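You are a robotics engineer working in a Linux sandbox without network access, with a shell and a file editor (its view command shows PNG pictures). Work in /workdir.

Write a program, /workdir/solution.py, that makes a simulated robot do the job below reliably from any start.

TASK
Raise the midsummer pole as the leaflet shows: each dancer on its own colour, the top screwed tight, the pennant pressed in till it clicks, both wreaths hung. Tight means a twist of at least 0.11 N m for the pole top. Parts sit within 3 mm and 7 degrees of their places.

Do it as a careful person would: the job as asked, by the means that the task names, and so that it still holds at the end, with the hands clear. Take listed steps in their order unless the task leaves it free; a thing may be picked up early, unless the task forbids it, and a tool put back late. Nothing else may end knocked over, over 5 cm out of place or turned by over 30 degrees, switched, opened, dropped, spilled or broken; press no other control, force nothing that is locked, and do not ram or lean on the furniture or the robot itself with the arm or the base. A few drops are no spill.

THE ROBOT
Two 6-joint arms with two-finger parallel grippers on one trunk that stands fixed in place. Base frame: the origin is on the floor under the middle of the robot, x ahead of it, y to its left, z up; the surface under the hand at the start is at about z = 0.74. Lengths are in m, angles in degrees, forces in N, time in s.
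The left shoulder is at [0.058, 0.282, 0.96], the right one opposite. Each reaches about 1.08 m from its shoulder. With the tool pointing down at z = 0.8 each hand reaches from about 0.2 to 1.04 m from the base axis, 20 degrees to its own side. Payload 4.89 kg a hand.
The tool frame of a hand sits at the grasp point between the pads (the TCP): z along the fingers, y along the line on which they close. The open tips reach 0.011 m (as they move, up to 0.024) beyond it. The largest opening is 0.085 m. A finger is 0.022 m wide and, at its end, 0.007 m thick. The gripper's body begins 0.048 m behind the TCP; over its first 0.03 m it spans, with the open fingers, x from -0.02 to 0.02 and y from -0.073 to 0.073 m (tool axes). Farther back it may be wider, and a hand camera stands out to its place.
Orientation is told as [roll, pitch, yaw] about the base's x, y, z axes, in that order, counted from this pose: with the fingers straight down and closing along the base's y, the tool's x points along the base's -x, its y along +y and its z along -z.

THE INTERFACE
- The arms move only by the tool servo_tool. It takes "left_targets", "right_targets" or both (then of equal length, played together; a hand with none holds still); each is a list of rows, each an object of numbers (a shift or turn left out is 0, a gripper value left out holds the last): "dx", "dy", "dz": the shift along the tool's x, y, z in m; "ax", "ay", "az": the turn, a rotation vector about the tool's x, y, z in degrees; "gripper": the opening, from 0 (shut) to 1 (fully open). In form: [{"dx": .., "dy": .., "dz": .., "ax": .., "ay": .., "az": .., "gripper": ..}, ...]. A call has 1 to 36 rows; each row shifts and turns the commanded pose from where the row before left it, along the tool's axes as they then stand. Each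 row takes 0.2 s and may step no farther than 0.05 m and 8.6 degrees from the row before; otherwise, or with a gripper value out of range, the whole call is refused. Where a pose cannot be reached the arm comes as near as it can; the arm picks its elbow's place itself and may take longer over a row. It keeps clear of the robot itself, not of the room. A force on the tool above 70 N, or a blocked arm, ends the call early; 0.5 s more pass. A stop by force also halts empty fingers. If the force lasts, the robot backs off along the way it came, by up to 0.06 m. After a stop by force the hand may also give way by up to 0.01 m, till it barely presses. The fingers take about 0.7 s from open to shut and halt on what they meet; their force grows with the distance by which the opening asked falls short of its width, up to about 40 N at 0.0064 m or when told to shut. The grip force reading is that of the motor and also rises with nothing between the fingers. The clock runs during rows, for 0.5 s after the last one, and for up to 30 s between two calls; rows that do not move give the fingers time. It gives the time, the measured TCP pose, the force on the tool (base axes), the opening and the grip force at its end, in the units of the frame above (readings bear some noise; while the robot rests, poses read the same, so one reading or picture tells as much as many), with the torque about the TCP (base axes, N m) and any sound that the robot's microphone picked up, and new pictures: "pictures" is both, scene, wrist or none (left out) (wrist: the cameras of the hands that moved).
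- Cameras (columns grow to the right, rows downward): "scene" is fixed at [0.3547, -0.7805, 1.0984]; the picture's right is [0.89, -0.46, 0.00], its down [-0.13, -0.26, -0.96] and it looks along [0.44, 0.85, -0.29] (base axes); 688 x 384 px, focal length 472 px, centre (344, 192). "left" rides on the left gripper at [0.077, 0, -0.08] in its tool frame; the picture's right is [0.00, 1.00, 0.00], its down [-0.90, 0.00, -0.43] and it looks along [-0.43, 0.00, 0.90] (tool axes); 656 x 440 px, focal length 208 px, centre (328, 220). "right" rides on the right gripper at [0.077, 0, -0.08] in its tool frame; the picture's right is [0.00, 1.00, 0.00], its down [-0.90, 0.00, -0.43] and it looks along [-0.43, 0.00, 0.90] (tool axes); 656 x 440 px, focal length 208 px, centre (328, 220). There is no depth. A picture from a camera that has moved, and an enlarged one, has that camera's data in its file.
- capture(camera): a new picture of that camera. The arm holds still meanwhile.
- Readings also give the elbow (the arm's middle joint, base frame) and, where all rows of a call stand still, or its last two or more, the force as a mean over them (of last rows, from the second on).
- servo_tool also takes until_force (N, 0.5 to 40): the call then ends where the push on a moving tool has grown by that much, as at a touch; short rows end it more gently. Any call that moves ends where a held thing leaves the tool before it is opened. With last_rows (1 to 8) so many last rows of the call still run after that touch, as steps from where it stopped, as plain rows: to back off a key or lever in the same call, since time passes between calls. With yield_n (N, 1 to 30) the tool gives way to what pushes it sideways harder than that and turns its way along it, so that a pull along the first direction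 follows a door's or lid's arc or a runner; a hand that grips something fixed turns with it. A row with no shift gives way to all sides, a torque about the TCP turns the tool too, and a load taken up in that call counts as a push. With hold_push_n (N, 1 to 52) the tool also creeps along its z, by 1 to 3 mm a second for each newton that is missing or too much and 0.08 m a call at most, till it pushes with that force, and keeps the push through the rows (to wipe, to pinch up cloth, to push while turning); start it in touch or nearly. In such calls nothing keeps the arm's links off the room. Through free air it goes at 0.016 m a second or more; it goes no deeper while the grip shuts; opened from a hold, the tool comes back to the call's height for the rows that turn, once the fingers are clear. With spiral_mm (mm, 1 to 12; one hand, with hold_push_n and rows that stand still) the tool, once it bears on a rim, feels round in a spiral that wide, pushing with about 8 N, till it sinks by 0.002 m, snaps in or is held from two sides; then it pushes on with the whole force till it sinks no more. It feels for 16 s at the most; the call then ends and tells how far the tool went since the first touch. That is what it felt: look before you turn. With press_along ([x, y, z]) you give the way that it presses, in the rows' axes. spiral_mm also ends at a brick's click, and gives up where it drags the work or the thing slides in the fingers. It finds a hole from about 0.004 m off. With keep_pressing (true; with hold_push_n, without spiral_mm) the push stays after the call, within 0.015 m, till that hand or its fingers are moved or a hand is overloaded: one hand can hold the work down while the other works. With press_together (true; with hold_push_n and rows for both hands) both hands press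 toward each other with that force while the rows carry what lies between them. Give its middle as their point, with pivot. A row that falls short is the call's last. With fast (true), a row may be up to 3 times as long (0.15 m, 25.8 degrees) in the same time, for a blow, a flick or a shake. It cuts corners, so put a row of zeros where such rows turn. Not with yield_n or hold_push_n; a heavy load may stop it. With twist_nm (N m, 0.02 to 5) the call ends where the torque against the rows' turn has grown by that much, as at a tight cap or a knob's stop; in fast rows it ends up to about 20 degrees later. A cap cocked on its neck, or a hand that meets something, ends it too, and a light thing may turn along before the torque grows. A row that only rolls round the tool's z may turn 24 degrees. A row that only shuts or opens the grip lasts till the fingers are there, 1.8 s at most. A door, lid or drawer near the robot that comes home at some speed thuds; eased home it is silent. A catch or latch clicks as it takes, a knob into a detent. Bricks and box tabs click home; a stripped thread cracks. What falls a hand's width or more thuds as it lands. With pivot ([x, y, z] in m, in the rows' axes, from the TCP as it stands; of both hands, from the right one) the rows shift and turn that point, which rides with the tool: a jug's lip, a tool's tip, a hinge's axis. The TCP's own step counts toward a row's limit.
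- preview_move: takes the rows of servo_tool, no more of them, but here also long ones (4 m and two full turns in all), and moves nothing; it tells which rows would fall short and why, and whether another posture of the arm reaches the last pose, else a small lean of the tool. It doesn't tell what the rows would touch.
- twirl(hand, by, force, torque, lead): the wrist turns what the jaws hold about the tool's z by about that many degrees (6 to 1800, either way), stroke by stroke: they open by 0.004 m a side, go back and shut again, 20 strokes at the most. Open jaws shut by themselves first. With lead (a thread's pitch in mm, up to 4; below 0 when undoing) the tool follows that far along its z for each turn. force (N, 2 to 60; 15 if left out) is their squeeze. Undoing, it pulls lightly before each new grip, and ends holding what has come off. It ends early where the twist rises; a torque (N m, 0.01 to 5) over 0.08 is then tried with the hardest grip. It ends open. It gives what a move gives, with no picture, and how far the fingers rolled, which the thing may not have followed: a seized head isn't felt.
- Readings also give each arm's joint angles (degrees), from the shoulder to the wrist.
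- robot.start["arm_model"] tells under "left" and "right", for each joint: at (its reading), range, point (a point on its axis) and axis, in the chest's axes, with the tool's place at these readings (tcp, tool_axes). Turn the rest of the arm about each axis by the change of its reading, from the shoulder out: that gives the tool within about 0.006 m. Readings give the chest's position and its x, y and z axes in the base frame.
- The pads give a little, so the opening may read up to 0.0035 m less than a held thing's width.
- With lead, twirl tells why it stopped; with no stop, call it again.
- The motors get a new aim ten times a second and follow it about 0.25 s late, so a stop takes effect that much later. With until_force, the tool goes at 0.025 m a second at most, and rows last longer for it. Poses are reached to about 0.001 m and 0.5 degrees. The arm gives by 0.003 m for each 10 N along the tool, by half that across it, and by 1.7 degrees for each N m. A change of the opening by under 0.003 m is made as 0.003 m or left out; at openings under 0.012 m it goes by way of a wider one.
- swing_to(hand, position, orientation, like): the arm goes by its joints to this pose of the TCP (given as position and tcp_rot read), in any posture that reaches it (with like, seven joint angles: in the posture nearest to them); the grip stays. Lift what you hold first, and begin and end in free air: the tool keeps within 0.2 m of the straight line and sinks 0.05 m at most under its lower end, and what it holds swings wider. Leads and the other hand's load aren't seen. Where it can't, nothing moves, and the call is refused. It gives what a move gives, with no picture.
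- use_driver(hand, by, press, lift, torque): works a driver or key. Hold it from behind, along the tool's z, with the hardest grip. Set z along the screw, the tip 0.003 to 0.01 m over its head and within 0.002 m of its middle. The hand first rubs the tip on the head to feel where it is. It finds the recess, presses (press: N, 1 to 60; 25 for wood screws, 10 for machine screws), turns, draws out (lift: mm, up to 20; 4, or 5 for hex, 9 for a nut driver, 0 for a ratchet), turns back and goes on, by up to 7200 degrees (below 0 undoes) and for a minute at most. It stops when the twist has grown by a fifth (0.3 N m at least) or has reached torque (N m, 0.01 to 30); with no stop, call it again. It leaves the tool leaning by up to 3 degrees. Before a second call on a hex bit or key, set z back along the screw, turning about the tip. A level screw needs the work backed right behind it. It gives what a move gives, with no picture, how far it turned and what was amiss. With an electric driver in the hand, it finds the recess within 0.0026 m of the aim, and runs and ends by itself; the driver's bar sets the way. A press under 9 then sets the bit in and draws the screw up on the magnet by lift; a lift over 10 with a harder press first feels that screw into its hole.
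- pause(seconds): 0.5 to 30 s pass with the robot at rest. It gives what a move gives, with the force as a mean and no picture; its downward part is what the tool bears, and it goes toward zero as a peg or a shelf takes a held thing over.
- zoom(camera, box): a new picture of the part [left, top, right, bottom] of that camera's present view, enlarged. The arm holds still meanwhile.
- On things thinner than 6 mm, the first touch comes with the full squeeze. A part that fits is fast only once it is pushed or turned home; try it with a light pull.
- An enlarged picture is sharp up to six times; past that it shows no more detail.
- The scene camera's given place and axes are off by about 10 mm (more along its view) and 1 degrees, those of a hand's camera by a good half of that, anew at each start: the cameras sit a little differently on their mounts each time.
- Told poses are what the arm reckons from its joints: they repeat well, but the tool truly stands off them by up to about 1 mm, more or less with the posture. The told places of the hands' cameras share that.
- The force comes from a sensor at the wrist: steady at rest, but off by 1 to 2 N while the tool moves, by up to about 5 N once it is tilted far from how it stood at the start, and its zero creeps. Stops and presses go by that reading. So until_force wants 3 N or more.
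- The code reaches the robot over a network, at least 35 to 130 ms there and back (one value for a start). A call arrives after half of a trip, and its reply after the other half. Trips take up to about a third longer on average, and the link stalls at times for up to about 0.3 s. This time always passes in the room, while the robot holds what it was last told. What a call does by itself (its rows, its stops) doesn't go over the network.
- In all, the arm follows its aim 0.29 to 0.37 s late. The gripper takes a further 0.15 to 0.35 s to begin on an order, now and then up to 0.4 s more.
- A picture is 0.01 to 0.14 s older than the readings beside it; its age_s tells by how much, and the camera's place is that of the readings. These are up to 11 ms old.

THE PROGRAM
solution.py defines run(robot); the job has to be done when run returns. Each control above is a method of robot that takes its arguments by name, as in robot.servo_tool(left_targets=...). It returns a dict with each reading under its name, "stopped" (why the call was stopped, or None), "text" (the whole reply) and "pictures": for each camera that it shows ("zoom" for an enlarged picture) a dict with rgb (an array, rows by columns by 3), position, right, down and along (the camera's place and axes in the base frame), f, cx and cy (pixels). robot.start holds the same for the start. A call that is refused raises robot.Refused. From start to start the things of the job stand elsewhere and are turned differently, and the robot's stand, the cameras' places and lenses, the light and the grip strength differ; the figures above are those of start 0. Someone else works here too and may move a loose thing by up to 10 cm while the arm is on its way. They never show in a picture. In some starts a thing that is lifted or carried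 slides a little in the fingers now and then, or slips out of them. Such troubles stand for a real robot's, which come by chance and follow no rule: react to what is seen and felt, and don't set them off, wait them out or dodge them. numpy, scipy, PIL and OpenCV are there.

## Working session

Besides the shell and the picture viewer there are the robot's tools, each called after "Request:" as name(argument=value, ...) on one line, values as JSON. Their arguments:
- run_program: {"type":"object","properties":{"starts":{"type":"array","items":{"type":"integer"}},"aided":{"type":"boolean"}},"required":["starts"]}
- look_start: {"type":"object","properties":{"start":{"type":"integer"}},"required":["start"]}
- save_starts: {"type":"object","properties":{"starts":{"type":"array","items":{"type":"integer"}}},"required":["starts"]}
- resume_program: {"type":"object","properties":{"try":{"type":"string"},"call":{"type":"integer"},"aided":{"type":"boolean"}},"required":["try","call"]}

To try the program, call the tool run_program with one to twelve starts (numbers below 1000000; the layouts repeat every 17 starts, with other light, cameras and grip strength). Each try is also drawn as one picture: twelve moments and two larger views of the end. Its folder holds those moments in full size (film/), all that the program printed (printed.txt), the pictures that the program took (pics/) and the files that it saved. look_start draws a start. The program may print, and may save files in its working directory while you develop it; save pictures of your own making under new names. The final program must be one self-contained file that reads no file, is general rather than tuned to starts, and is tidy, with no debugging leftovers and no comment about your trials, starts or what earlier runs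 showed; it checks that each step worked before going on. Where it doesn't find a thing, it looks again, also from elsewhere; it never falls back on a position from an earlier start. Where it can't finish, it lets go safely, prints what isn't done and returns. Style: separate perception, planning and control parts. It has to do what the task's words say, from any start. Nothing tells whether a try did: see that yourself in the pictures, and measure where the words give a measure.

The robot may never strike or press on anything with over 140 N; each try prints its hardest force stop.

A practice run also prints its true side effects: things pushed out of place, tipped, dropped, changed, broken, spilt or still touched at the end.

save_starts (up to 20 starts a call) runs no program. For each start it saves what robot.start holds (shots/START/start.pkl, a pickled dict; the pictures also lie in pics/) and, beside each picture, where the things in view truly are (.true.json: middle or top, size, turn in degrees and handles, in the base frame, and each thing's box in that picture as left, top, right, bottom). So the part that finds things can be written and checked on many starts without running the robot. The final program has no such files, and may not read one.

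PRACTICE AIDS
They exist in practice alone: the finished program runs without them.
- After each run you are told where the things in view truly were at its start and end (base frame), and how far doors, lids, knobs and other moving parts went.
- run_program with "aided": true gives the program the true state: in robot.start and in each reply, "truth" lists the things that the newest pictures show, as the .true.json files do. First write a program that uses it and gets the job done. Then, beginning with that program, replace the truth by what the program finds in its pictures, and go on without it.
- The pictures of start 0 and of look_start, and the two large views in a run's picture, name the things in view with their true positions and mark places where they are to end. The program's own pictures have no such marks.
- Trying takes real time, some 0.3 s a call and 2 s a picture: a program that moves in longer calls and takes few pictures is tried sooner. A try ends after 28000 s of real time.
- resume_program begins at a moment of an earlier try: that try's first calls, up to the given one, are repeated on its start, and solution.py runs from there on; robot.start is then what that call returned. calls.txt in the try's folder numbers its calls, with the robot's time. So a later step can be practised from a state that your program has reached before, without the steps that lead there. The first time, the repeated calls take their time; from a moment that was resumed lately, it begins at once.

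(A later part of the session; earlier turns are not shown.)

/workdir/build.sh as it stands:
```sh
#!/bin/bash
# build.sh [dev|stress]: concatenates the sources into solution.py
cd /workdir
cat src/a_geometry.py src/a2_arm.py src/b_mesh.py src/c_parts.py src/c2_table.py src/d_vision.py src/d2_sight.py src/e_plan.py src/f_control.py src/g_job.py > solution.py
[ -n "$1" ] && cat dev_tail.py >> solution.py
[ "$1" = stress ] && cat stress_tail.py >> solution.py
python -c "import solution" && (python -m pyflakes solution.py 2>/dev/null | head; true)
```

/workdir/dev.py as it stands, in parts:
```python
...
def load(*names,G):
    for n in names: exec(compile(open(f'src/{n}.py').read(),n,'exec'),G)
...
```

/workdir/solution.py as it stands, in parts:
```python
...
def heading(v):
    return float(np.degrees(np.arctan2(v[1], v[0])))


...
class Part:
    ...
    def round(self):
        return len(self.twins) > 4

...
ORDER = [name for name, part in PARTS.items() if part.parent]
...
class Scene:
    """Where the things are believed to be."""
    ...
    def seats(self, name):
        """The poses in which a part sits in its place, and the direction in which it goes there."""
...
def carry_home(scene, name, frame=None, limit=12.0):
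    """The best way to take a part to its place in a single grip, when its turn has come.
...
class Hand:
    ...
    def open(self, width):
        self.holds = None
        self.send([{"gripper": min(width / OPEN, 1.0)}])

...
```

```bash
cd /workdir; export OMP_NUM_THREADS=1 OPENBLAS_NUM_THREADS=1
cat > t40.py <<'E'
from solution import *
import pickle
L=pickle.load(open('tmp/mock8/log.pkl','rb')); sc=Scene(); sc.frames=dict(L['frames']); sc.table=sc.frames['foot'][2,3]; sc.fitted=[n for n in ORDER if n!='right wreath']
for n,f in sc.frames.items(): print(n,(f[:3,3]*1e3).round(),round(heading(f[:3,0])),round(f[2,2],2))
n='right wreath'; print(carry_home(sc,n,limit=16)); print(sc.seats(n)[0][0][:3,3])
E
python t40.py; grep -n "wreath" tmp/mock8/trace.txt | cut -c1-150 | head -20
```

```text
leaflet [1090.   72.  742.] -96 1.0
rack [ 811. -252.  741.] 90 1.0
stand [809. 373. 741.] 88 1.0
feeder [810. 618. 741.] -88 1.0
foot [730. -10. 741.] -90 1.0
white dancer [687. -41. 763.] 0 1.0
red dancer [782. -10. 763.] 0 1.0
purple dancer [746. -60. 763.] 0 1.0
yellow dancer [686.  22. 763.] 0 1.0
blue dancer [746.  41. 763.] 0 1.0
right wreath [721.  44. 763.] -136 0.02
pole [728. -10. 745.] 90 1.0
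crossbar [730. -10. 913.] -90 1.0
top [730. -10. 925.] 0 1.0
pennant [730. -11. 964.] -90 1.0
left wreath [730.  62. 881.] 90 1.0
None
[ 0.72979618 -0.08244654  0.88390589]
54:  46   99.9     ~ find left wreath sup 0.91 sc 0.97 at [734.9 351.3 747.5] yaw 112 zz 0.07
55:  46   99.9     ~ find right wreath sup 0.84 sc 0.95 at [857.6 407.0 747.5] yaw 160 zz 0.07
253: 243  411.0 set_aside left wreath carry(6.3 left w56 c3.5 tilt59 sp16 goal[861 142 748])
254: 243  411.0   grasp left left wreath carry(6.3 left w56 c3.5 tilt59 sp16 goal[861 142 748])
256: 246  423.3     look_again left left wreath
257: 247  423.3       ~ level left wreath sup 0.99/1.00 sc 0.99 at [854.4 399.6 747.0] d [-0.6 -0.2 0.1] [0.0 -0.0 -0.5]
260: 250  429.4   lift left left wreath 
264: 253  437.2     ~ hand left wreath sup 1.00/1.00 sc 0.99 at [861.5 142.2 774.1] d [0.3 -0.1 -0.5] [0.0 -0.1 -0.0]
266: 258  444.4     ~ level left wreath sup 0.99/0.99 sc 0.99 at [861.5 142.4 748.4] d [0.1 0.0 -0.1] [0.0 -0.0 0.1]
267: 258  444.4 set_aside right wreath carry(1.9 left w56 c0.0 tilt86 sp16 goal[702 301 748])
268: 258  444.4   grasp left right wreath carry(1.9 left w56 c0.0 tilt86 sp16 goal[702 301 748])
270: 260  450.4     look_again left right wreath
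271: 261  450.4       ~ level right wreath sup 0.98/0.98 sc 0.99 at [727.8 348.1 747.1] d [0.1 -0.3 0.1] [0.0 -0.1 -0.0]
274: 264  455.9   lift left right wreath 
278: 267  462.3     ~ hand right wreath sup 0.94/0.93 sc 0.99 at [702.3 301.2 773.8] d [0.0 -0.0 -0.4] [0.0 -0.1 -0.1]
280: 272  469.5     ~ level right wreath sup 0.98/0.98 sc 0.99 at [702.0 301.3 748.4] d [-0.4 0.2 -0.0] [0.0 0.1 -0.1]
430: 438  787.6 fit_in left wreath carry(0.3 left w56 c0.0 tilt86 sp16 goal[729 63 884])
431: 438  787.6   grasp left left wreath carry(0.3 left w56 c0.0 tilt86 sp16 goal[729 63 884])
433: 440  793.6     look_again left left wreath
434: 441  793.6       ~ level left wreath sup 0.97/0.97 sc 0.99 at [702.1 301.4 748.4] d [0.1 0.1 -0.0] [0.0 0.1 0.0]
```

```bash
cd /workdir; sed -i 's/^_ODDS = .*/_ODDS = dict(dancer=0, pole=0, crossbar=0, top=.5, pennant=1, wreath=.4)/' stress_tail.py; ./build.sh stress; cp -r src src_022
```

```text
(no output)
```

Request:
run_program(starts=[8,9,10,11,12,13], aided=true)

```text
start 8: the program ran to its end; ended at 1996 s after 879 calls; force stops 0; side effects: none; picture: runs/022_start8/film.png
truly, at the start (base frame, m): maypole foot middle [0.733, -0.007, 0.756], turned -19.0 degrees; peg dancer middle [0.71, 0.157, 0.766], turned 6.0 degrees; peg dancer middle [0.979, -0.025, 0.766], turned -51.0 degrees; peg dancer middle [0.868, 0.315, 0.766], turned 160.0 degrees; peg dancer middle [0.88, 0.116, 0.766], turned -111.0 degrees; peg dancer middle [1.019, 0.322, 0.766], turned -10.0 degrees; garlanded pole middle [0.81, -0.29, 0.842], turned -90.0 degrees; crossbar middle [0.72, -0.255, 0.746], turned 97.0 degrees; flower wreath middle [0.852, 0.408, 0.751], turned 152.0 degrees; flower wreath middle [0.734,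 0.351, 0.747], turned 116.0 degrees; pole top middle [0.914, -0.075, 0.752], turned 19.0 degrees; pennant middle [0.835, -0.206, 0.777], turned 10.0 degrees; address label middle [0.785, 0.62, 0.815], turned -90.0 degrees
truly, at the end (base frame, m): maypole foot middle [0.729, -0.01, 0.756], turned -89.0 degrees; peg dancer middle [0.782, -0.009, 0.788], turned 7.0 degrees; peg dancer middle [0.744, 0.041, 0.788], turned -49.0 degrees; peg dancer middle [0.685, 0.021, 0.788], turned 43.0 degrees; peg dancer middle [0.687, -0.042, 0.788], turned -109.0 degrees; peg dancer middle [0.747, -0.06, 0.788], turned -10.0 degrees; garlanded pole middle [0.729, -0.01, 0.84], turned -91.0 degrees; crossbar middle [0.729, -0.01, 0.918], turned 91.0 degrees; flower wreath middle [0.731, -0.083, 0.886], turned 91.0 degrees; flower wreath middle [0.726, 0.062, 0.887], turned 91.0 degrees; pole top middle [0.729, -0.01, 0.951], turned 142.0 degrees; pennant middle [0.729, -0.034, 1.0], turned -89.0 degrees; address label middle [0.785, 0.62, 0.815], turned -90.0 degrees
truly, parts that move: green mailer right inner wall turns from 90 (shut) to 0 (open) degrees: 0 at the start, 0 to 0 on the way, 0 at the end; green mailer right wall top turns from 90 (shut) to 0 (open) degrees: 0 at the start, 0 to 0 on the way, 0 at the end
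drops ['pennant', 'left', 'right']
Mishap: the yellow dancer slipped out of the fingers
Mishap: the left wreath slipped out of the fingers
Mishap: the right wreath slipped out of the fingers
Mishap: the pennant slipped out of the fingers
Mishap: the right wreath slipped out of the fingers
Mishap: the right wreath slipped out of the fingers
The pole stands.
at ['143', '252', '302', '482', '762', '811']
sim 1996 cpu 339 calls 880

start 9: the program ran to its end; ended at 2394 s after 1350 calls; force stops 0; side effects: none; picture: runs/022_start9/film.png
truly, at the start (base frame, m): maypole foot middle [0.816, 0.025, 0.756], turned 135.0 degrees; peg dancer middle [0.897, 0.46, 0.766], turned -116.0 degrees; peg dancer middle [0.739, 0.422, 0.766], turned 165.0 degrees; peg dancer middle [0.887, 0.182, 0.766], turned 112.0 degrees; peg dancer middle [0.682, 0.381, 0.766], turned -38.0 degrees; peg dancer middle [0.665, 0.19, 0.766], turned 69.0 degrees; garlanded pole middle [0.81, -0.19, 0.842], turned -90.0 degrees; crossbar middle [0.655, 0.015, 0.746], turned -100.0 degrees; flower wreath middle [0.927, 0.293, 0.747], turned 178.0 degrees; flower wreath middle [0.751, 0.276, 0.747], turned -25.0 degrees; pole top middle [0.719, -0.147, 0.752], turned 168.0 degrees; pennant middle [0.835, -0.106, 0.777], turned 10.0 degrees
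truly, at the end (base frame, m): maypole foot middle [0.749, 0.0, 0.756], turned 90.0 degrees; peg dancer middle [0.696, 0.0, 0.788], turned 5.0 degrees; peg dancer middle [0.733, -0.05, 0.788], turned 133.0 degrees; peg dancer middle [0.792, -0.031, 0.788], turned 83.0 degrees; peg dancer middle [0.792, 0.031, 0.788], turned -38.0 degrees; peg dancer middle [0.733, 0.05, 0.788], turned 69.0 degrees; garlanded pole middle [0.749, 0.0, 0.84], turned -93.0 degrees; crossbar middle [0.749, 0.0, 0.918], turned -93.0 degrees; flower wreath middle [0.927, 0.293, 0.747], turned 178.0 degrees; flower wreath middle [0.751, 0.276, 0.747], turned -25.0 degrees; pole top middle [0.749, 0.0, 0.951], turned 95.0 degrees; pennant middle [0.677, -0.171, 0.742], turned -156.0 degrees
truly, parts that move: green mailer right inner wall turns from 90 (shut) to 0 (open) degrees: 0 at the start, 0 to 0 on the way, 0 at the end
drops ['top', 'pennant', 'left']
Mishap: the top slipped out of the fingers
Mishap: the pennant slipped out of the fingers
Mishap: the pennant does not go in
Mishap: the pennant does not go in
Mishap: the pennant does not go in
Mishap: the pennant does not go in
Mishap: the pennant does not go in
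Mishap: the pennant does not go in
Traceback (most recent call last):
  File "solution.py", line 2752, in run
    try: _run(_Rec(robot))
         ~~~~^^^^^^^^^^^^^
  File "solution.py", line 2636, in run
    Job(robot).carry_out()
    ~~~~~~~~~~~~~~~~~~~~^^
  File "solution.py", line 2622, in carry_out
    self.take_stock()
    ~~~~~~~~~~~~~~~^^
  File "solution.py", line 2765, in _s_stock
    if _NOW[0] > 2300: raise RuntimeError('out of time')
                       ^^^^^^^^^^^^^^^^^^^^^^^^^^^^^^^^^
RuntimeError: out of time

at ['260', '385', '622', '769', '900', '1053', '1203', '1343']
sim 2394 cpu 298 calls 1351

start 10: the program ran to its end; ended at 2339 s after 1381 calls; force stops 0; side effects: none; picture: runs/022_start10/film.png
truly, at the start (base frame, m): maypole foot middle [0.86, 0.005, 0.756], turned 18.0 degrees; peg dancer middle [0.863, 0.159, 0.766], turned 71.0 degrees; peg dancer middle [0.834, 0.273, 0.766], turned -114.0 degrees; peg dancer middle [0.784, 0.129, 0.766], turned 82.0 degrees; peg dancer middle [0.686, 0.309, 0.766], turned -30.0 degrees; peg dancer middle [0.756, 0.308, 0.766], turned -36.0 degrees; garlanded pole middle [0.81, -0.29, 0.842], turned -90.0 degrees; crossbar middle [0.808, -0.126, 0.746], turned 173.0 degrees; flower wreath middle [0.897, 0.325, 0.747], turned -2.0 degrees; flower wreath middle [0.693, 0.12, 0.747], turned 122.0 degrees; pole top middle [0.669, -0.08, 0.752], turned -171.0 degrees; pennant middle [0.835, -0.206, 0.777], turned 10.0 degrees; address label middle [0.785, 0.62, 0.815], turned -90.0 degrees; label feeder middle [0.811, 0.62, 0.777], turned -90.0 degrees
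truly, at the end (base frame, m): maypole foot middle [0.751, 0.0, 0.756], turned 90.0 degrees; peg dancer middle [0.698, 0.0, 0.788], turned 73.0 degrees; peg dancer middle [0.735, -0.05, 0.788], turned 127.0 degrees; peg dancer middle [0.794, -0.03, 0.788], turned 52.0 degrees; peg dancer middle [0.794, 0.032, 0.788], turned -29.0 degrees; peg dancer middle [0.734, 0.05, 0.788], turned -5.0 degrees; garlanded pole middle [0.751, 0.0, 0.84], turned -92.0 degrees; crossbar middle [0.751, 0.0, 0.918], turned -92.0 degrees; flower wreath middle [0.897, 0.325, 0.747], turned -2.0 degrees; flower wreath middle [0.74, 0.21, 0.747], turned 122.0 degrees; pole top middle [0.751, 0.0, 0.951], turned 74.0 degrees; pennant middle [0.698, -0.329, 0.742], turned -72.0 degrees; address label middle [0.785, 0.62, 0.815], turned -90.0 degrees
drops ['pennant']
Mishap: the pennant slipped out of the fingers
Mishap: the pennant does not go in
Mishap: the pennant does not go in
Mishap: the pennant does not go in
Mishap: the pennant does not go in
Mishap: the pennant does not go in
Mishap: the pennant does not go in
Mishap: the pennant does not go in
Traceback (most recent call last):
  File "solution.py", line 2752, in run
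    try: _run(_Rec(robot))
         ~~~~^^^^^^^^^^^^^
  File "solution.py", line 2636, in run
    Job(robot).carry_out()
    ~~~~~~~~~~~~~~~~~~~~^^
  File "solution.py", line 2622, in carry_out
    self.take_stock()
    ~~~~~~~~~~~~~~~^^
  File "solution.py", line 2765, in _s_stock
    if _NOW[0] > 2300: raise RuntimeError('out of time')
                       ^^^^^^^^^^^^^^^^^^^^^^^^^^^^^^^^^
RuntimeError: out of time

at ['354', '492', '639', '786', '927', '1069', '1213', '1374']
sim 2339 cpu 275 calls 1382

start 11: the program ran to its end; ended at 2329 s after 1305 calls; force stops 0; side effects: none; picture: runs/022_start11/film.png
truly, at the start (base frame, m): maypole foot middle [0.79, 0.082, 0.756], turned 175.0 degrees; peg dancer middle [0.724, 0.302, 0.766], turned -61.0 degrees; peg dancer middle [0.661, 0.183, 0.766], turned 164.0 degrees; peg dancer middle [0.72, 0.209, 0.766], turned 77.0 degrees; peg dancer middle [0.654, 0.47, 0.766], turned 130.0 degrees; peg dancer middle [0.753, 0.35, 0.766], turned 146.0 degrees; garlanded pole middle [0.81, -0.24, 0.842], turned -90.0 degrees; crossbar middle [0.888, -0.067, 0.746], turned -10.0 degrees; flower wreath middle [0.986, 0.439, 0.747], turned -58.0 degrees; flower wreath middle [0.829, 0.265, 0.747], turned -103.0 degrees; pole top middle [0.954, -0.164, 0.752], turned 109.0 degrees; pennant middle [0.835, -0.156, 0.777], turned 10.0 degrees; address label middle [0.785, 0.67, 0.815], turned -90.0 degrees
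truly, at the end (base frame, m): maypole foot middle [0.72, 0.008, 0.756], turned 91.0 degrees; peg dancer middle [0.667, 0.008, 0.788], turned -120.0 degrees; peg dancer middle [0.704, -0.042, 0.788], turned 173.0 degrees; peg dancer middle [0.763, -0.022, 0.788], turned 67.0 degrees; peg dancer middle [0.762, 0.04, 0.788], turned -105.0 degrees; peg dancer middle [0.703, 0.059, 0.788], turned 146.0 degrees; garlanded pole middle [0.72, 0.008, 0.84], turned -91.0 degrees; crossbar middle [0.72, 0.008, 0.918], turned -91.0 degrees; flower wreath middle [0.986, 0.439, 0.747], turned -58.0 degrees; flower wreath middle [0.829, 0.265, 0.747], turned -103.0 degrees; pole top middle [0.72, 0.008, 0.951], turned 140.0 degrees; pennant middle [0.914, -0.176, 0.742], turned 84.0 degrees; leaflet middle [1.12, 0.138, 0.873], turned -98.0 degrees
truly, parts that move: green mailer right inner wall turns from 90 (shut) to 0 (open) degrees: 0 at the start, 0 to 0 on the way, 0 at the end; green mailer right wall top turns from 90 (shut) to 0 (open) degrees: 0 at the start, 0 to 0 on the way, 0 at the end
drops ['pennant', 'left']
Mishap: the white dancer slipped out of the fingers
Mishap: the crossbar is not where it was
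Mishap: the pennant slipped out of the fingers
Mishap: the pennant does not go in
Mishap: the pennant does not go in
Mishap: the pennant does not go in
Mishap: the pennant does not go in
Mishap: the pennant does not go in
Mishap: the pennant slipped out of the fingers
Mishap: the pennant does not go in
Traceback (most recent call last):
  File "solution.py", line 2752, in run
    try: _run(_Rec(robot))
         ~~~~^^^^^^^^^^^^^
  File "solution.py", line 2636, in run
    Job(robot).carry_out()
    ~~~~~~~~~~~~~~~~~~~~^^
  File "solution.py", line 2622, in carry_out
    self.take_stock()
    ~~~~~~~~~~~~~~~^^
  File "solution.py", line 2765, in _s_stock
    if _NOW[0] > 2300: raise RuntimeError('out of time')
                       ^^^^^^^^^^^^^^^^^^^^^^^^^^^^^^^^^
RuntimeError: out of time

at ['140', '255', '428', '570', '715', '857', '1003', '1150', '1153', '1298']
sim 2329 cpu 322 calls 1306

start 12: the program ran to its end; ended at 1868 s after 744 calls; force stops 0; side effects: none; picture: runs/022_start12/film.png
truly, at the start (base frame, m): maypole foot middle [0.878, 0.05, 0.756], turned 145.0 degrees; peg dancer middle [0.783, 0.25, 0.766], turned -127.0 degrees; peg dancer middle [0.685, 0.014, 0.766], turned 152.0 degrees; peg dancer middle [0.644, 0.2, 0.766], turned 117.0 degrees; peg dancer middle [0.843, 0.268, 0.766], turned -77.0 degrees; peg dancer middle [0.818, 0.201, 0.766], turned -69.0 degrees; garlanded pole middle [0.81, -0.19, 0.842], turned -90.0 degrees; crossbar middle [0.666, -0.182, 0.746], turned -104.0 degrees; flower wreath middle [0.805, 0.577, 0.747], turned -61.0 degrees; flower wreath middle [0.711, 0.109, 0.747], turned 115.0 degrees; pole top middle [0.95, -0.292, 0.752], turned -176.0 degrees; pennant middle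 [0.835, -0.106, 0.777], turned 10.0 degrees; address label middle [0.785, 0.72, 0.815], turned -90.0 degrees
truly, at the end (base frame, m): maypole foot middle [0.72, -0.009, 0.756], turned 90.0 degrees; peg dancer middle [0.667, -0.01, 0.788], turned -128.0 degrees; peg dancer middle [0.704, -0.06, 0.788], turned 128.0 degrees; peg dancer middle [0.762, -0.04, 0.788], turned 126.0 degrees; peg dancer middle [0.762, 0.022, 0.788], turned -128.0 degrees; peg dancer middle [0.704, 0.041, 0.788], turned -70.0 degrees; garlanded pole middle [0.72, -0.009, 0.84], turned -90.0 degrees; crossbar middle [0.72, -0.009, 0.918], turned -90.0 degrees; flower wreath middle [0.711, 0.485, 0.747], turned 15.0 degrees; flower wreath middle [0.728, 0.208, 0.747], turned 85.0 degrees; pole top middle [0.72, -0.009, 0.951], turned -102.0 degrees; pennant middle [0.783, -0.119, 0.76], turned -13.0 degrees
truly, parts that move: green mailer right inner wall turns from 90 (shut) to 0 (open) degrees: 0 at the start, 0 to 0 on the way, 0 at the end; green mailer right wall top turns from 90 (shut) to 0 (open) degrees: 0 at the start, 0 to 0 on the way, 0 at the end
drops ['top', 'pennant', 'left', 'right']
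Mishap: the left wreath slipped out of the fingers
Mishap: the right wreath slipped out of the fingers
Mishap: the top slipped out of the fingers
Mishap: the pennant slipped out of the fingers
Mishap: no hand can bring the pennant to its place
Mishap: no hand can bring the pennant to its place
Mishap: no hand can bring the pennant to its place
Mishap: no hand can bring the pennant to its place
Mishap: no hand can bring the pennant to its place
Mishap: no hand can bring the pennant to its place
Mishap: no hand can bring the pennant to its place
Mishap: no hand can bring the pennant to its place
Mishap: no hand can bring the pennant to its place
Mishap: no hand can bring the pennant to its place
Not done: fitting the pennant, fitting the left wreath, fitting the right wreath, pressing the pennant home
at ['204', '240', '325', '444']
sim 1868 cpu 636 calls 745

start 13: the program ran to its end; ended at 2502 s after 1419 calls; force stops 0; side effects: none; picture: runs/022_start13/film.png
truly, at the start (base frame, m): maypole foot middle [0.715, 0.059, 0.756], turned -176.0 degrees; peg dancer middle [0.666, 0.321, 0.766], turned -98.0 degrees; peg dancer middle [0.838, 0.286, 0.766], turned 65.0 degrees; peg dancer middle [0.742, 0.251, 0.766], turned 170.0 degrees; peg dancer middle [0.664, 0.175, 0.766], turned 174.0 degrees; peg dancer middle [0.84, 0.064, 0.766], turned -34.0 degrees; garlanded pole middle [0.81, -0.29, 0.842], turned -90.0 degrees; crossbar middle [0.864, -0.131, 0.746], turned 11.0 degrees; flower wreath middle [0.849, 0.206, 0.747], turned 116.0 degrees; flower wreath middle [0.925, 0.361, 0.747], turned -125.0 degrees; pole top middle [0.704, -0.38, 0.752], turned -136.0 degrees; pennant middle [0.835, -0.206, 0.777], turned 10.0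 degrees
truly, at the end (base frame, m): maypole foot middle [0.719, 0.001, 0.756], turned -93.0 degrees; peg dancer middle [0.772, -0.001, 0.788], turned -84.0 degrees; peg dancer middle [0.738, 0.05, 0.788], turned 37.0 degrees; peg dancer middle [0.678, 0.034, 0.788], turned 167.0 degrees; peg dancer middle [0.675, -0.028, 0.788], turned 140.0 degrees; peg dancer middle [0.733, -0.05, 0.788], turned -37.0 degrees; garlanded pole middle [0.719, 0.001, 0.84], turned -95.0 degrees; crossbar middle [0.718, 0.001, 0.918], turned 85.0 degrees; flower wreath middle [0.849, 0.206, 0.747], turned 116.0 degrees; flower wreath middle [0.925, 0.361, 0.747], turned -125.0 degrees; pennant middle [0.862, -0.143, 0.742], turned 2.0 degrees; leaflet middle [1.153, 0.052, 0.873], turned -80.0 degrees; address label middle [0.785, 0.62, 0.815], turned -90.0 degrees
drops ['top', 'pennant', 'left']
Mishap: the blue dancer slipped out of the fingers
Mishap: the top slipped out of the fingers
Mishap: the pennant slipped out of the fingers
Mishap: the pennant does not go in
Mishap: the pennant does not go in
Mishap: the pennant does not go in
Mishap: the pennant does not go in
Mishap: the pennant does not go in
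Mishap: the pennant does not go in
Mishap: the pennant does not go in
Traceback (most recent call last):
  File "solution.py", line 2752, in run
    try: _run(_Rec(robot))
         ~~~~^^^^^^^^^^^^^
  File "solution.py", line 2636, in run
    Job(robot).carry_out()
    ~~~~~~~~~~~~~~~~~~~~^^
  File "solution.py", line 2622, in carry_out
    self.take_stock()
    ~~~~~~~~~~~~~~~^^
  File "solution.py", line 2765, in _s_stock
    if _NOW[0] > 2300: raise RuntimeError('out of time')
                       ^^^^^^^^^^^^^^^^^^^^^^^^^^^^^^^^^
RuntimeError: out of time

at ['162', '267', '418', '556', '706', '851', '994', '1131', '1269', '1413']
sim 2502 cpu 280 calls 1420
```

```bash
cd /workdir; for s in 8 10; do echo "== $s"; n=$(grep -n "pennant slipped" runs/022_start$s/trace.txt | head -1 | cut -d: -f1); sed -n "$((n+8)),$((n+62))p" runs/022_start$s/trace.txt | grep -v "travel" | cut -c1-175; done
```

```text
== 8
 496 1168.1   forget_moved 
 496 1168.1     ~ find foot sup 0.63 sc 0.85 at [729.2 -10.1 755.8] yaw -89 zz 1.00
 496 1168.1   seek   
 496 1168.1     ~ find pennant None
 496 1168.1     ~ tumbled pennant 4 sup 0.27 sc 0.77 at [731.7 -125.8 762.7] zz -0.91 cpu 22
 496 1168.1     = far pennant off [1.7 -0.8 1.7] tilt 155 true 158
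 496 1168.1 make_sure pennant
 496 1168.1   inspect pennant [731.7 -125.8 762.7] 0.07605
 503 1213.5     ~ find pennant None
 503 1213.5     ~ tumbled pennant 3 sup 0.56 sc 0.92 at [729.9 -125.8 762.3] zz -0.94 cpu 21
 503 1213.5     = close pennant off [-0.1 -0.8 1.3] tilt 159 true 158
 503 1213.5 free_up pennant
 503 1213.5   drag pennant drag(3.5 right [-61 -22 0] lean15)
 505 1241.9     look_again right pennant
 506 1241.9       ~ level pennant sup 0.80/0.75 sc 0.16 at [729.5 -137.9 800.2] d [-0.2 -0.8 0.0] [-0.0 -0.0 0.2]
 507 1243.8     shut ->  at[728.6 -154.9 874.7] F[-1.2 -1.0 -0.4] M[0.17 -0.17 -0.05] w0.0
 509 1248.9     feel [0.0 6.5 -24.1] 3 0.002 -> 1 at[728.7 -142.1 823.0] F[-0.6 -1.3 1.1] M[0.19 -0.11 -0.02] w0.0
 510 1253.3       !! ['heard: thud']
 510 1253.3     wipe [-61.1 -22.2 0.0] ->  at[667.4 -165.7 805.5] F[-1.0 -0.6 0.3] M[0.10 -0.15 -0.05] w0.0
 512 1257.1     take_stock
 512 1257.1       survey 
 527 1280.6       forget_moved 
 527 1280.6         ~ find foot sup 0.64 sc 0.85 at [729.4 -10.2 755.8] yaw -89 zz 1.00
 527 1280.6       seek   
 527 1280.6         ~ find pennant sup 0.62 sc 0.95 at [697.4 -123.6 742.3] yaw 65 zz 0.02
 527 1280.6         = far pennant off [-0.6 -0.6 0.3] tilt 89 true 90
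 527 1280.6 make_sure pennant
 527 1280.6   inspect pennant [697.4 -123.6 742.3] 0.07605
 535 1309.9     ~ find pennant sup 0.87 sc 0.94 at [697.0 -123.3 742.2] yaw 64 zz 0.02
 535 1309.9     = close pennant off [-1.0 -0.3 0.2] tilt 89 true 90
 535 1309.9 free_up pennant
 535 1309.9   drag pennant drag(3.8 right [-33 -56 0] lean15)
 537 1322.0     look_again right pennant
 538 1322.0       ~ level pennant sup 0.69/0.58 sc 0.95 at [657.9 -131.0 742.7] d [-0.3 0.2 0.0] [0.0 -0.0 -0.2]
 539 1323.8     shut ->  at[686.2 -143.5 820.4] F[0.0 -1.5 0.2] M[0.22 -0.01 0.03] w0.0
 541 1328.7     feel [6.5 0.0 -24.1] 3 0.002 -> 1 at[699.3 -143.5 770.9] F[0.2 -1.4 0.9] M[0.21 0.02 0.03] w0.0
 542 1333.1     wipe [-32.5 -56.3 0.0] ->  at[667.4 -199.3 765.4] F[0.5 0.0 2.6] M[0.27 -0.06 0.01] w0.0
 545 1338.0     take_stock
 545 1338.0       survey 
== 10
 367  784.2   forget_moved 
 367  784.2     ~ find foot sup 0.55 sc 0.88 at [750.1 0.5 753.7] yaw 90 zz 1.00
 367  784.2   seek   
 367  784.2     ~ find pennant sup 0.48 sc 0.90 at [712.5 -325.7 740.2] yaw -77 zz 0.02
 367  784.2     = far pennant off [-2.5 1.3 -1.8] tilt 89 true 90
 367  784.2 make_sure pennant
 367  784.2   inspect pennant [712.5 -325.7 740.2] 0.07605
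 374  811.0     ~ find pennant sup 0.75 sc 0.95 at [712.7 -326.5 740.2] yaw -76 zz 0.02
 374  811.0     = close pennant off [-2.3 0.5 -1.8] tilt 89 true 90
 374  811.0 fit_in pennant carry(3.3 right w6 c3.0 tilt90 sp16 goal[751 1 961])
 374  811.0   grasp right pennant carry(3.3 right w6 c3.0 tilt90 sp16 goal[751 1 961])
 376  820.0     look_again right pennant
 377  820.0       ~ level pennant sup 0.66/0.60 sc 0.95 at [676.1 -311.7 740.7] d [-0.3 -0.7 0.0] [0.0 0.0 0.6]
 379  825.4     feel [0.8 0.2 -50.0] 5 -> 0 at[691.8 -307.9 764.5] F[0.0 -0.8 0.5] M[0.12 0.01 -0.02] w21.9
 380  827.1     feel [-0.0 -0.0 -6.0] 3 0.001 -> 1 at[691.8 -307.8 762.3] F[0.3 -0.4 0.9] M[0.07 0.04 -0.01] w21.9
 381  828.6     shut ->  at[691.8 -307.8 762.5] F[0.4 -0.9 0.6] M[0.11 0.06 -0.01] w6.0
 381  828.6   lift right pennant 
 382  830.8     feel [0.0 0.0 31.0] 12 -> 0 at[691.8 -307.9 793.6] F[0.5 -0.5 0.2] M[0.07 0.10 -0.01] w6.0
 382  830.8   insert right  [728.8 -4.3 978.3]
 385  839.4     ~ hand pennant sup 1.00/1.00 sc 0.07 at [751.2 0.3 1002.5] d [-1.4 -0.4 -0.9] [-0.0 0.7 0.0]
 386  839.4     ~ level foot sup 0.00/0.00 sc 0.00 at [750.1 0.5 737.6] d [0.0 0.0 0.0] [0.0 0.0 0.0]
 388  843.3     ~ hand pennant sup 1.00/1.00 sc 0.09 at [751.2 0.9 990.3] d [0.0 0.0 -0.0] [-0.0 -0.0 -0.0]
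 389  843.3     ~ seat top sup 0.86/0.86 sc 0.64 at [749.9 0.5 921.7] d [-1.0 -0.3 0.0] [0.0 -0.1 -0.0]
 391  847.2     trim [729.6 -4.3 994.2] ->  err[-0.1 -0.4 -0.0] 0.2
 392  849.0     feel [-0.0 0.1 -17.0] 4 0.002 -> 1 at[729.5 -4.8 987.4] F[1.0 -1.7 4.8] M[-0.08 0.66 0.21] w6.0
 395  853.0     ~ hand pennant sup 1.00/1.00 sc 0.06 at [749.8 -0.1 990.1] d [0.0 0.0 -0.0] [-0.0 -0.0 -0.0]
 396  853.0     ~ seat top sup 0.87/0.86 sc 0.64 at [750.3 0.7 921.7] d [0.4 0.3 -0.0] [0.1 0.0 0.0]
 400  859.1     trim [729.0 -4.4 994.2] ->  err[-0.6 -0.6 -0.4] 0.5
 401  861.0     feel [-0.0 0.1 -17.0] 4 0.002 -> 1 at[728.6 -4.8 987.6] F[0.9 -1.1 4.9] M[-0.08 0.66 0.13] w6.0
 404  865.0     ~ hand pennant sup 1.00/1.00 sc 0.07 at [750.3 0.6 990.3] d [-0.0 -0.0 -0.0] [-0.0 -0.0 -0.0]
 405  865.0     ~ seat top sup 0.88/0.89 sc 0.64 at [749.6 0.7 921.7] d [-0.7 -0.0 0.0] [-0.1 -0.1 -0.0]
 409  871.1     trim [730.3 -3.8 994.1] ->  err[-0.3 -0.2 0.4] 0.2
 410  872.9     feel [0.0 0.1 -17.0] 4 0.002 -> 1 at[730.0 -4.2 987.4] F[1.1 -1.5 4.1] M[-0.06 0.63 0.16] w6.0
 413  876.9     ~ hand pennant sup 1.00/1.00 sc 0.07 at [749.3 0.4 990.1] d [-1.5 -0.4 -0.8] [-0.0 0.6 -0.0]
 414  876.9     ~ seat top sup 0.89/0.89 sc 0.64 at [749.8 0.6 921.7] d [0.2 -0.1 -0.0] [0.0 0.1 0.0]
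 418  885.1     trim [729.5 -4.1 994.1] ->  err[-0.3 -0.3 0.0] 0.4
 419  887.0     feel [-0.0 0.1 -17.0] 4 0.002 -> 1 at[729.7 -4.7 987.6] F[0.3 -1.0 4.1] M[-0.07 0.66 0.05] w6.0
 422  891.0     ~ hand pennant sup 1.00/1.00 sc 0.08 at [750.2 0.9 990.4] d [0.0 -0.0 -0.0] [-0.0 -0.0 -0.1]
 423  891.0     ~ seat top sup 0.83/0.85 sc 0.64 at [749.9 0.6 921.7] d [0.1 -0.0 0.0] [0.0 -0.1 -0.0]
 428  898.1     trim [729.3 -3.1 994.1] ->  err[-0.6 -0.7 -0.8] 0.6
 429  899.9     feel [0.0 0.1 -17.0] 4 0.002 -> 1 at[728.5 -3.2 987.6] F[1.1 -1.1 4.4] M[-0.07 0.63 0.09] w6.0
 432  903.9     ~ hand pennant sup 1.00/1.00 sc 0.08 at [750.2 0.3 990.2] d [-0.0 0.0 -0.0] [-0.0 -0.0 -0.0]
 433  903.9     ~ seat top sup 0.88/0.87 sc 0.69 at [749.8 0.7 921.7] d [-0.0 0.2 -0.0] [0.1 0.1 0.0]
 437  909.9     trim [729.8 -5.1 994.1] ->  err[1.0 0.7 0.5] 0.1
 438  911.8     feel [-0.0 0.1 -17.0] 4 0.002 -> 1 at[730.5 -4.8 987.5] F[0.9 -0.6 4.1] M[-0.06 0.64 0.04] w6.0
 441  915.8     ~ hand pennant sup 1.00/1.00 sc 0.08 at [749.8 0.1 990.4] d [-0.0 0.0 -0.0] [-0.0 -0.0 0.0]
 442  915.8     ~ seat top sup 0.83/0.83 sc 0.69 at [749.8 0.7 921.7] d [-0.1 0.0 0.0] [-0.1 -0.0 -0.0]
 446  921.7     trim [727.3 -4.4 994.1] ->  err[-0.0 -0.1 -0.7] 0.2
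 447  923.1     feel [0.0 0.1 -17.0] 4 0.002 -> 1 at[727.0 -5.1 991.3] F[1.1 -1.4 4.3] M[-0.08 0.60 0.14] w6.0
 451  928.2     ~ hand pennant sup 1.00/1.00 sc 0.07 at [749.7 0.8 990.5] d [-1.6 -0.4 -0.7] [-0.0 0.5 -0.0]
```

```bash
cd /workdir; n=$(grep -n "fit_in pennant" runs/022_start8/trace.txt | sed -n 2p | cut -d: -f1); sed -n "$((n)),$((n+60))p" runs/022_start8/trace.txt | grep -v "travel" | cut -c1-175; for s in 9 11 13; do echo == $s; grep -E "hand pennant|-17.0\] 4|trim" runs/022_start$s/trace.txt | grep -B3 -- "-17.0\] 4" | head -16 | cut -c1-150; done
```

```text
 570 1394.0 fit_in pennant carry(6.3 right w6 c3.0 tilt90 sp16 goal[729 -10 963])
 570 1394.0   grasp right pennant carry(6.3 right w6 c3.0 tilt90 sp16 goal[729 -10 963])
 573 1407.5     look_again right pennant
 574 1407.5       ~ level pennant sup 0.73/0.54 sc 0.94 at [656.8 -132.0 742.8] d [-0.0 0.5 -0.0] [0.0 -0.0 -0.2]
 576 1412.5     feel [0.8 -0.4 -50.0] 5 -> 0 at[672.4 -139.0 766.3] F[-0.9 -1.6 0.0] M[0.23 -0.13 -0.02] w22.1
 577 1414.2     feel [-0.0 -0.0 -6.0] 3 0.001 -> 1 at[672.8 -139.0 763.8] F[-0.3 -1.8 0.8] M[0.26 -0.05 0.01] w22.1
 578 1415.8     shut ->  at[672.8 -139.0 763.9] F[-0.3 -1.4 0.5] M[0.19 -0.06 0.00] w6.0
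 578 1415.8   lift right pennant 
 579 1418.2     feel [0.0 0.0 31.0] 12 -> 0 at[672.2 -138.9 794.3] F[-0.8 -2.0 -0.9] M[0.28 -0.14 -0.04] w6.0
 579 1418.2   insert right  [706.2 -11.3 980.3]
 581 1426.7     ~ hand pennant sup 1.00/1.00 sc -0.02 at [728.3 -9.4 1004.7] d [-1.7 0.6 -0.4] [-0.0 0.9 -0.1]
 582 1426.7     ~ level foot sup 0.00/0.00 sc 0.00 at [729.0 -10.2 739.7] d [0.0 0.0 0.0] [0.0 0.0 0.0]
 584 1430.8     ~ hand pennant sup 1.00/1.00 sc -0.02 at [728.2 -10.5 992.3] d [-0.0 -0.0 0.0] [0.0 -0.0 -0.0]
 585 1430.8     ~ seat top sup 0.91/0.94 sc 0.75 at [728.7 -10.2 923.7] d [-0.3 -0.3 -0.0] [-0.0 0.2 -0.0]
 589 1437.4     trim [708.3 -11.4 997.1] ->  err[0.8 0.9 -0.9] 0.3
 590 1438.9     feel [-0.1 -0.1 -17.0] 4 0.002 -> 1 at[709.2 -10.5 994.0] F[2.1 -3.5 1.0] M[0.00 -0.21 0.52] w6.0
 593 1443.2     ~ hand pennant sup 1.00/1.00 sc -0.01 at [728.7 -10.4 992.3] d [0.0 0.0 0.0] [0.0 -0.0 0.0]
 594 1443.2     ~ seat top sup 0.91/0.89 sc 0.71 at [728.4 -10.2 923.7] d [-0.3 0.0 0.0] [0.0 0.1 -0.0]
 598 1449.7     trim [707.0 -11.5 997.2] ->  err[-0.1 0.3 -0.2] 0.3
 599 1451.9     feel [-0.1 -0.0 -17.0] 4 0.002 -> 1 at[707.3 -11.4 989.0] F[1.8 -3.3 0.9] M[0.00 -0.13 0.49] w6.0
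 602 1456.2     ~ hand pennant sup 1.00/1.00 sc -0.01 at [728.7 -9.8 992.1] d [-0.1 -0.0 0.0] [-0.0 0.0 0.1]
 603 1456.2     ~ seat top sup 0.89/0.92 sc 0.70 at [728.6 -10.0 923.7] d [0.3 0.2 -0.0] [0.1 0.1 -0.0]
 607 1462.8     trim [709.6 -11.2 997.1] ->  err[0.6 -0.2 -0.5] 0.3
 608 1464.3     feel [-0.1 -0.0 -17.0] 4 0.002 -> 1 at[710.0 -11.4 994.1] F[2.0 -3.5 1.6] M[0.01 -0.12 0.54] w6.0
 611 1468.6     ~ hand pennant sup 1.00/1.00 sc -0.02 at [729.1 -9.0 991.7] d [-1.7 0.5 -0.5] [0.0 1.1 -0.1]
 612 1468.6     ~ seat top sup 0.90/0.91 sc 0.70 at [728.3 -10.1 923.7] d [-0.4 -0.1 0.0] [-0.2 0.1 0.0]
 616 1476.8     trim [708.3 -11.1 997.2] ->  err[-0.0 -0.6 0.1] 0.4
 617 1478.9     feel [-0.2 -0.1 -17.0] 4 0.002 -> 1 at[708.3 -11.4 989.3] F[1.2 -3.6 1.6] M[0.03 -0.17 0.53] w6.0
 621 1484.3     ~ hand pennant sup 1.00/1.00 sc -0.01 at [728.6 -9.2 992.0] d [-0.0 0.1 0.0] [0.0 0.0 0.0]
 622 1484.3     ~ seat top sup 0.91/0.94 sc 0.70 at [728.1 -10.3 923.7] d [-0.1 -0.3 0.0] [0.0 0.1 -0.0]
 626 1490.8     trim [708.3 -10.3 997.2] ->  err[-0.3 -0.4 -0.1] 0.3
 627 1492.9     feel [-0.2 -0.1 -17.0] 4 0.002 -> 1 at[708.1 -10.8 989.3] F[2.2 -3.4 1.3] M[0.00 -0.09 0.49] w6.0
 630 1497.1     ~ hand pennant sup 1.00/1.00 sc -0.02 at [729.4 -9.6 991.9] d [-0.0 0.0 0.0] [-0.0 0.0 -0.0]
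 631 1497.1     ~ seat top sup 0.92/0.95 sc 0.70 at [728.1 -10.4 923.7] d [-0.0 -0.1 0.0] [-0.0 0.0 -0.0]
 635 1503.6     trim [708.5 -12.6 997.2] ->  err[-0.3 0.2 0.3] 0.4
 636 1505.8     feel [-0.2 -0.1 -17.0] 4 0.002 -> 1 at[708.4 -12.4 989.3] F[1.7 -3.7 1.6] M[0.03 -0.11 0.55] w6.0
 639 1510.0     ~ hand pennant sup 0.90/0.84 sc -0.01 at [729.0 -10.4 991.4] d [0.7 -0.0 0.0] [0.0 0.0 -0.1]
 640 1510.0     ~ seat top sup 0.95/0.97 sc 0.69 at [727.9 -10.4 923.7] d [-0.2 0.1 0.0] [0.0 0.0 -0.0]
 644 1516.6     trim [706.0 -11.6 997.9] ->  err[0.1 -0.2 -0.2] 0.4
 645 1518.1     feel [-0.2 -0.1 -17.0] 4 0.002 -> 1 at[706.1 -12.0 994.9] F[1.7 -3.2 0.8] M[0.01 -0.14 0.49] w6.0
 648 1522.3     ~ hand pennant sup 1.00/1.00 sc -0.01 at [727.0 -10.2 991.5] d [-0.5 0.6 -1.5] [0.0 2.4 -0.0]
 649 1522.3     ~ seat top sup 0.88/0.92 sc 0.70 at [728.1 -10.1 923.7] d [0.2 0.3 -0.0] [0.1 0.0 -0.0]
 653 1530.3     trim [711.3 -11.1 998.0] ->  err[0.1 -0.6 0.2] 0.4
 654 1532.0     feel [-0.2 -0.0 -17.0] 4 0.002 -> 1 at[710.6 -12.0 994.9] F[1.5 -3.2 0.6] M[0.00 -0.11 0.48] w6.0
 657 1536.2     ~ hand pennant sup 1.00/1.00 sc -0.02 at [729.4 -9.4 992.7] d [-0.0 -0.0 -0.0] [0.0 -0.0 -0.1]
 658 1536.2     ~ seat top sup 0.90/0.90 sc 0.70 at [728.0 -10.2 923.7] d [-0.1 -0.1 0.0] [-0.1 -0.0 0.0]
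 662 1542.7     trim [707.8 -10.2 998.1] ->  err[0.2 0.1 0.6] 0.2
 663 1545.0     feel [-0.2 -0.1 -17.0] 4 0.002 -> 1 at[708.1 -10.2 989.0] F[1.7 -3.7 0.2] M[-0.01 -0.22 0.54] w5.5
 666 1549.2   ~ seat pennant sup 0.65/0.52 sc 0.63 at [730.5 -10.3 969.3] d [2.0 -0.3 -0.0] [0.1 0.1 -2.4]
 666 1549.2 fit_in pennant carry(1.1 right w6 c0.0 tilt0 sp16 goal[729 -10 963])
 666 1549.2   grasp right pennant carry(1.1 right w6 c0.0 tilt0 sp16 goal[729 -10 963])
 668 1557.3     look_again right pennant
 669 1557.3       ~ level pennant sup 0.84/0.75 sc 0.96 at [728.3 -10.0 969.3] d [-2.2 0.3 0.0] [0.0 -0.0 -4.1]
 672 1564.7     feel [-0.8 0.0 -54.0] 5 -> 0 at[728.8 -10.1 1016.3] F[-0.8 -1.8 -0.2] M[0.26 -0.13 -0.03] w22.1
 673 1566.1     shut ->  at[728.9 -10.1 1016.5] F[-0.7 -1.7 0.3] M[0.25 -0.18 -0.02] w6.0
 673 1566.1   lift right pennant 
 674 1568.5     feel [0.0 0.0 31.0] 12 -> 0 at[728.6 -9.9 1047.2] F[-0.4 -2.1 -0.7] M[0.30 -0.07 -0.05] w6.0
 674 1568.5   insert right  [729.1 -9.9 1010.8]
== 9
 509 1152.5     ~ hand pennant sup 1.00/1.00 sc 0.07 at [749.2 -0.1 1004.1] d [-0.9 -0.3 -1.1] [-0.0 1.2 -0.0]
 512 1155.5     ~ hand pennant sup 1.00/1.00 sc 0.03 at [750.3 -0.3 992.6] d [-0.0 0.0 0.0] [0.0 0.0 0.0]
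 517 1161.6     trim [730.5 1.2 996.5] ->  err[0.2 0.5 -0.4] 0.1
 518 1163.2     feel [0.0 -0.1 -17.0] 4 0.002 -> 1 at[730.4 1.7 992.6] F[0.4 1.9 2.5] M[0.09 0.23 -0.24] w6.0
 521 1166.6     ~ hand pennant sup 0.92/0.91 sc 0.04 at [750.6 0.7 992.0] d [-0.0 -0.0 -0.0] [-0.0 -0.0 -0.0]
 526 1172.5     trim [728.9 1.3 996.5] ->  err[-0.7 -0.9 0.1] 0.1
 527 1174.6     feel [-0.1 -0.1 -17.0] 4 0.002 -> 1 at[728.6 0.5 988.9] F[-0.2 1.1 2.7] M[0.09 0.20 -0.13] w6.0
 530 1178.6     ~ hand pennant sup 1.00/1.00 sc 0.04 at [749.7 1.0 991.9] d [0.0 -0.0 -0.0] [-0.0 -0.0 -0.0]
 535 1184.5     trim [731.4 1.2 996.5] ->  err[-0.4 0.6 0.3] 0.1
 536 1186.1     feel [-0.1 -0.0 -17.0] 4 0.002 -> 1 at[731.6 1.5 992.8] F[0.0 1.1 3.8] M[0.10 0.22 -0.14] w6.0
 540 1191.2     ~ hand pennant sup 1.00/1.00 sc 0.03 at [750.8 0.8 993.1] d [-1.4 -0.3 -0.3] [0.0 0.8 0.0]
 544 1196.8     trim [729.5 1.0 996.2] ->  err[0.2 0.1 0.2] 0.2
 545 1198.7     feel [-0.1 -0.0 -17.0] 4 0.002 -> 1 at[729.1 1.0 988.8] F[-0.3 1.7 3.3] M[0.09 0.23 -0.22] w6.0
 548 1202.1     ~ hand pennant sup 1.00/1.00 sc 0.06 at [749.1 0.0 991.9] d [0.0 -0.1 -0.0] [0.0 -0.0 -0.1]
 553 1207.9     trim [729.2 2.1 996.2] ->  err[0.6 0.0 -0.9] 0.1
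 554 1209.4     feel [-0.1 -0.0 -17.0] 4 0.002 -> 1 at[729.4 2.2 992.6] F[-0.6 1.1 2.8] M[0.09 0.20 -0.13] w6.0
== 11
 461 1035.5     ~ hand pennant sup 1.00/1.00 sc -0.04 at [720.7 8.8 1005.4] d [-1.9 -0.4 0.2] [0.0 0.3 0.2]
 465 1040.9     ~ hand pennant sup 1.00/1.00 sc -0.04 at [719.2 8.9 993.0] d [-0.0 0.0 -0.0] [-0.0 0.0 0.0]
 471 1047.9     trim [704.5 -6.4 995.5] ->  err[-0.4 -0.3 -0.6] 0.4
 472 1049.7     feel [-0.1 0.0 -17.0] 4 0.002 -> 1 at[703.9 -6.9 989.2] F[-1.9 1.9 1.1] M[-0.04 0.02 -0.26] w6.1
 475 1053.6     ~ hand pennant sup 1.00/1.00 sc -0.04 at [720.5 8.1 992.0] d [0.0 -0.0 -0.0] [-0.0 -0.0 -0.1]
 481 1060.5     trim [703.7 -7.1 995.6] ->  err[-0.1 0.0 -0.0] 0.4
 482 1062.0     feel [-0.2 0.0 -17.0] 4 0.002 -> 1 at[703.1 -7.2 992.8] F[-2.2 2.2 0.6] M[-0.03 0.00 -0.32] w6.1
 485 1065.9     ~ hand pennant sup 1.00/1.00 sc -0.04 at [720.2 7.7 991.9] d [-0.1 0.1 -0.0] [-0.0 -0.0 0.1]
 490 1071.8     trim [705.5 -5.7 995.5] ->  err[-0.7 -0.3 0.3] 0.3
 491 1073.6     feel [-0.2 -0.0 -17.0] 4 0.002 -> 1 at[704.6 -5.9 989.4] F[-2.1 2.2 1.0] M[-0.04 0.01 -0.32] w6.1
 494 1077.5     ~ hand pennant sup 1.00/1.00 sc -0.02 at [719.5 7.7 991.2] d [-1.5 -0.5 -0.6] [-0.0 0.6 0.1]
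 499 1086.0     trim [705.2 -5.7 995.9] ->  err[0.5 0.2 -0.2] 0.5
 500 1087.8     feel [-0.2 -0.0 -17.0] 4 0.002 -> 1 at[705.3 -5.8 989.2] F[-2.3 1.8 1.4] M[-0.04 -0.01 -0.31] w6.1
 503 1091.8     ~ hand pennant sup 1.00/1.00 sc -0.05 at [719.8 7.9 991.5] d [-0.0 -0.0 -0.0] [-0.0 0.0 -0.0]
 506 1095.4     trim [704.6 -4.6 995.9] ->  err[0.1 -0.2 0.2] 0.3
 507 1097.2     feel [-0.2 -0.1 -17.0] 4 0.002 -> 1 at[704.5 -4.9 989.4] F[-2.1 1.8 0.6] M[-0.01 -0.01 -0.29] w6.1
== 13
 450  991.3     ~ hand pennant sup 1.00/1.00 sc -0.01 at [718.2 0.8 1004.2] d [-1.0 -0.6 -1.2] [0.0 2.8 0.3]
 454  996.3     ~ hand pennant sup 0.85/0.76 sc -0.04 at [718.8 1.2 992.8] d [-0.0 0.0 -0.0] [0.0 -0.0 0.3]
 459 1002.5     trim [698.8 1.5 996.3] ->  err[-0.5 0.5 0.1] 0.4
 460 1004.5     feel [-0.0 -0.0 -17.0] 4 0.002 -> 1 at[698.2 1.5 988.8] F[1.3 -0.1 2.7] M[0.11 0.22 -0.05] w6.1
 463 1008.6     ~ hand pennant sup 0.85/0.81 sc -0.03 at [719.2 1.3 992.7] d [0.0 -0.0 0.0] [0.0 -0.0 -0.2]
 468 1014.8     trim [697.4 1.6 996.3] ->  err[0.3 -0.1 0.3] 0.4
 469 1016.8     feel [-0.0 -0.0 -17.0] 4 0.002 -> 1 at[697.1 1.3 989.0] F[1.9 -0.2 2.7] M[0.11 0.23 -0.04] w6.1
 472 1020.9     ~ hand pennant sup 0.85/0.81 sc -0.02 at [718.8 1.2 992.2] d [0.0 -0.0 0.0] [0.0 -0.0 -0.1]
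 476 1025.9     trim [699.6 1.4 996.3] ->  err[-0.0 -0.2 0.1] 0.3
 477 1027.5     feel [-0.0 -0.0 -17.0] 4 0.002 -> 1 at[699.5 1.4 992.8] F[1.1 -0.3 2.5] M[0.11 0.16 -0.02] w6.1
 480 1031.7     ~ hand pennant sup 1.00/1.00 sc -0.03 at [719.3 1.4 992.8] d [-1.3 -0.7 -0.6] [0.0 1.1 0.2]
 482 1036.5     trim [698.0 1.6 996.6] ->  err[0.2 -0.2 -0.1] 0.1
 483 1038.5     feel [-0.1 -0.0 -17.0] 4 0.002 -> 1 at[697.6 1.4 989.4] F[1.1 0.4 2.7] M[0.11 0.23 -0.11] w6.1
 486 1041.9     ~ hand pennant sup 1.00/1.00 sc -0.01 at [719.2 0.8 992.5] d [-0.0 -0.0 0.0] [0.0 -0.0 -0.0]
 491 1048.1     trim [698.3 2.5 996.6] ->  err[-0.1 -0.5 -0.2] 0.1
 492 1049.7     feel [-0.1 -0.0 -17.0] 4 0.002 -> 1 at[698.2 2.8 993.6] F[1.2 -0.6 2.7] M[0.11 0.28 0.01] w6.1
```

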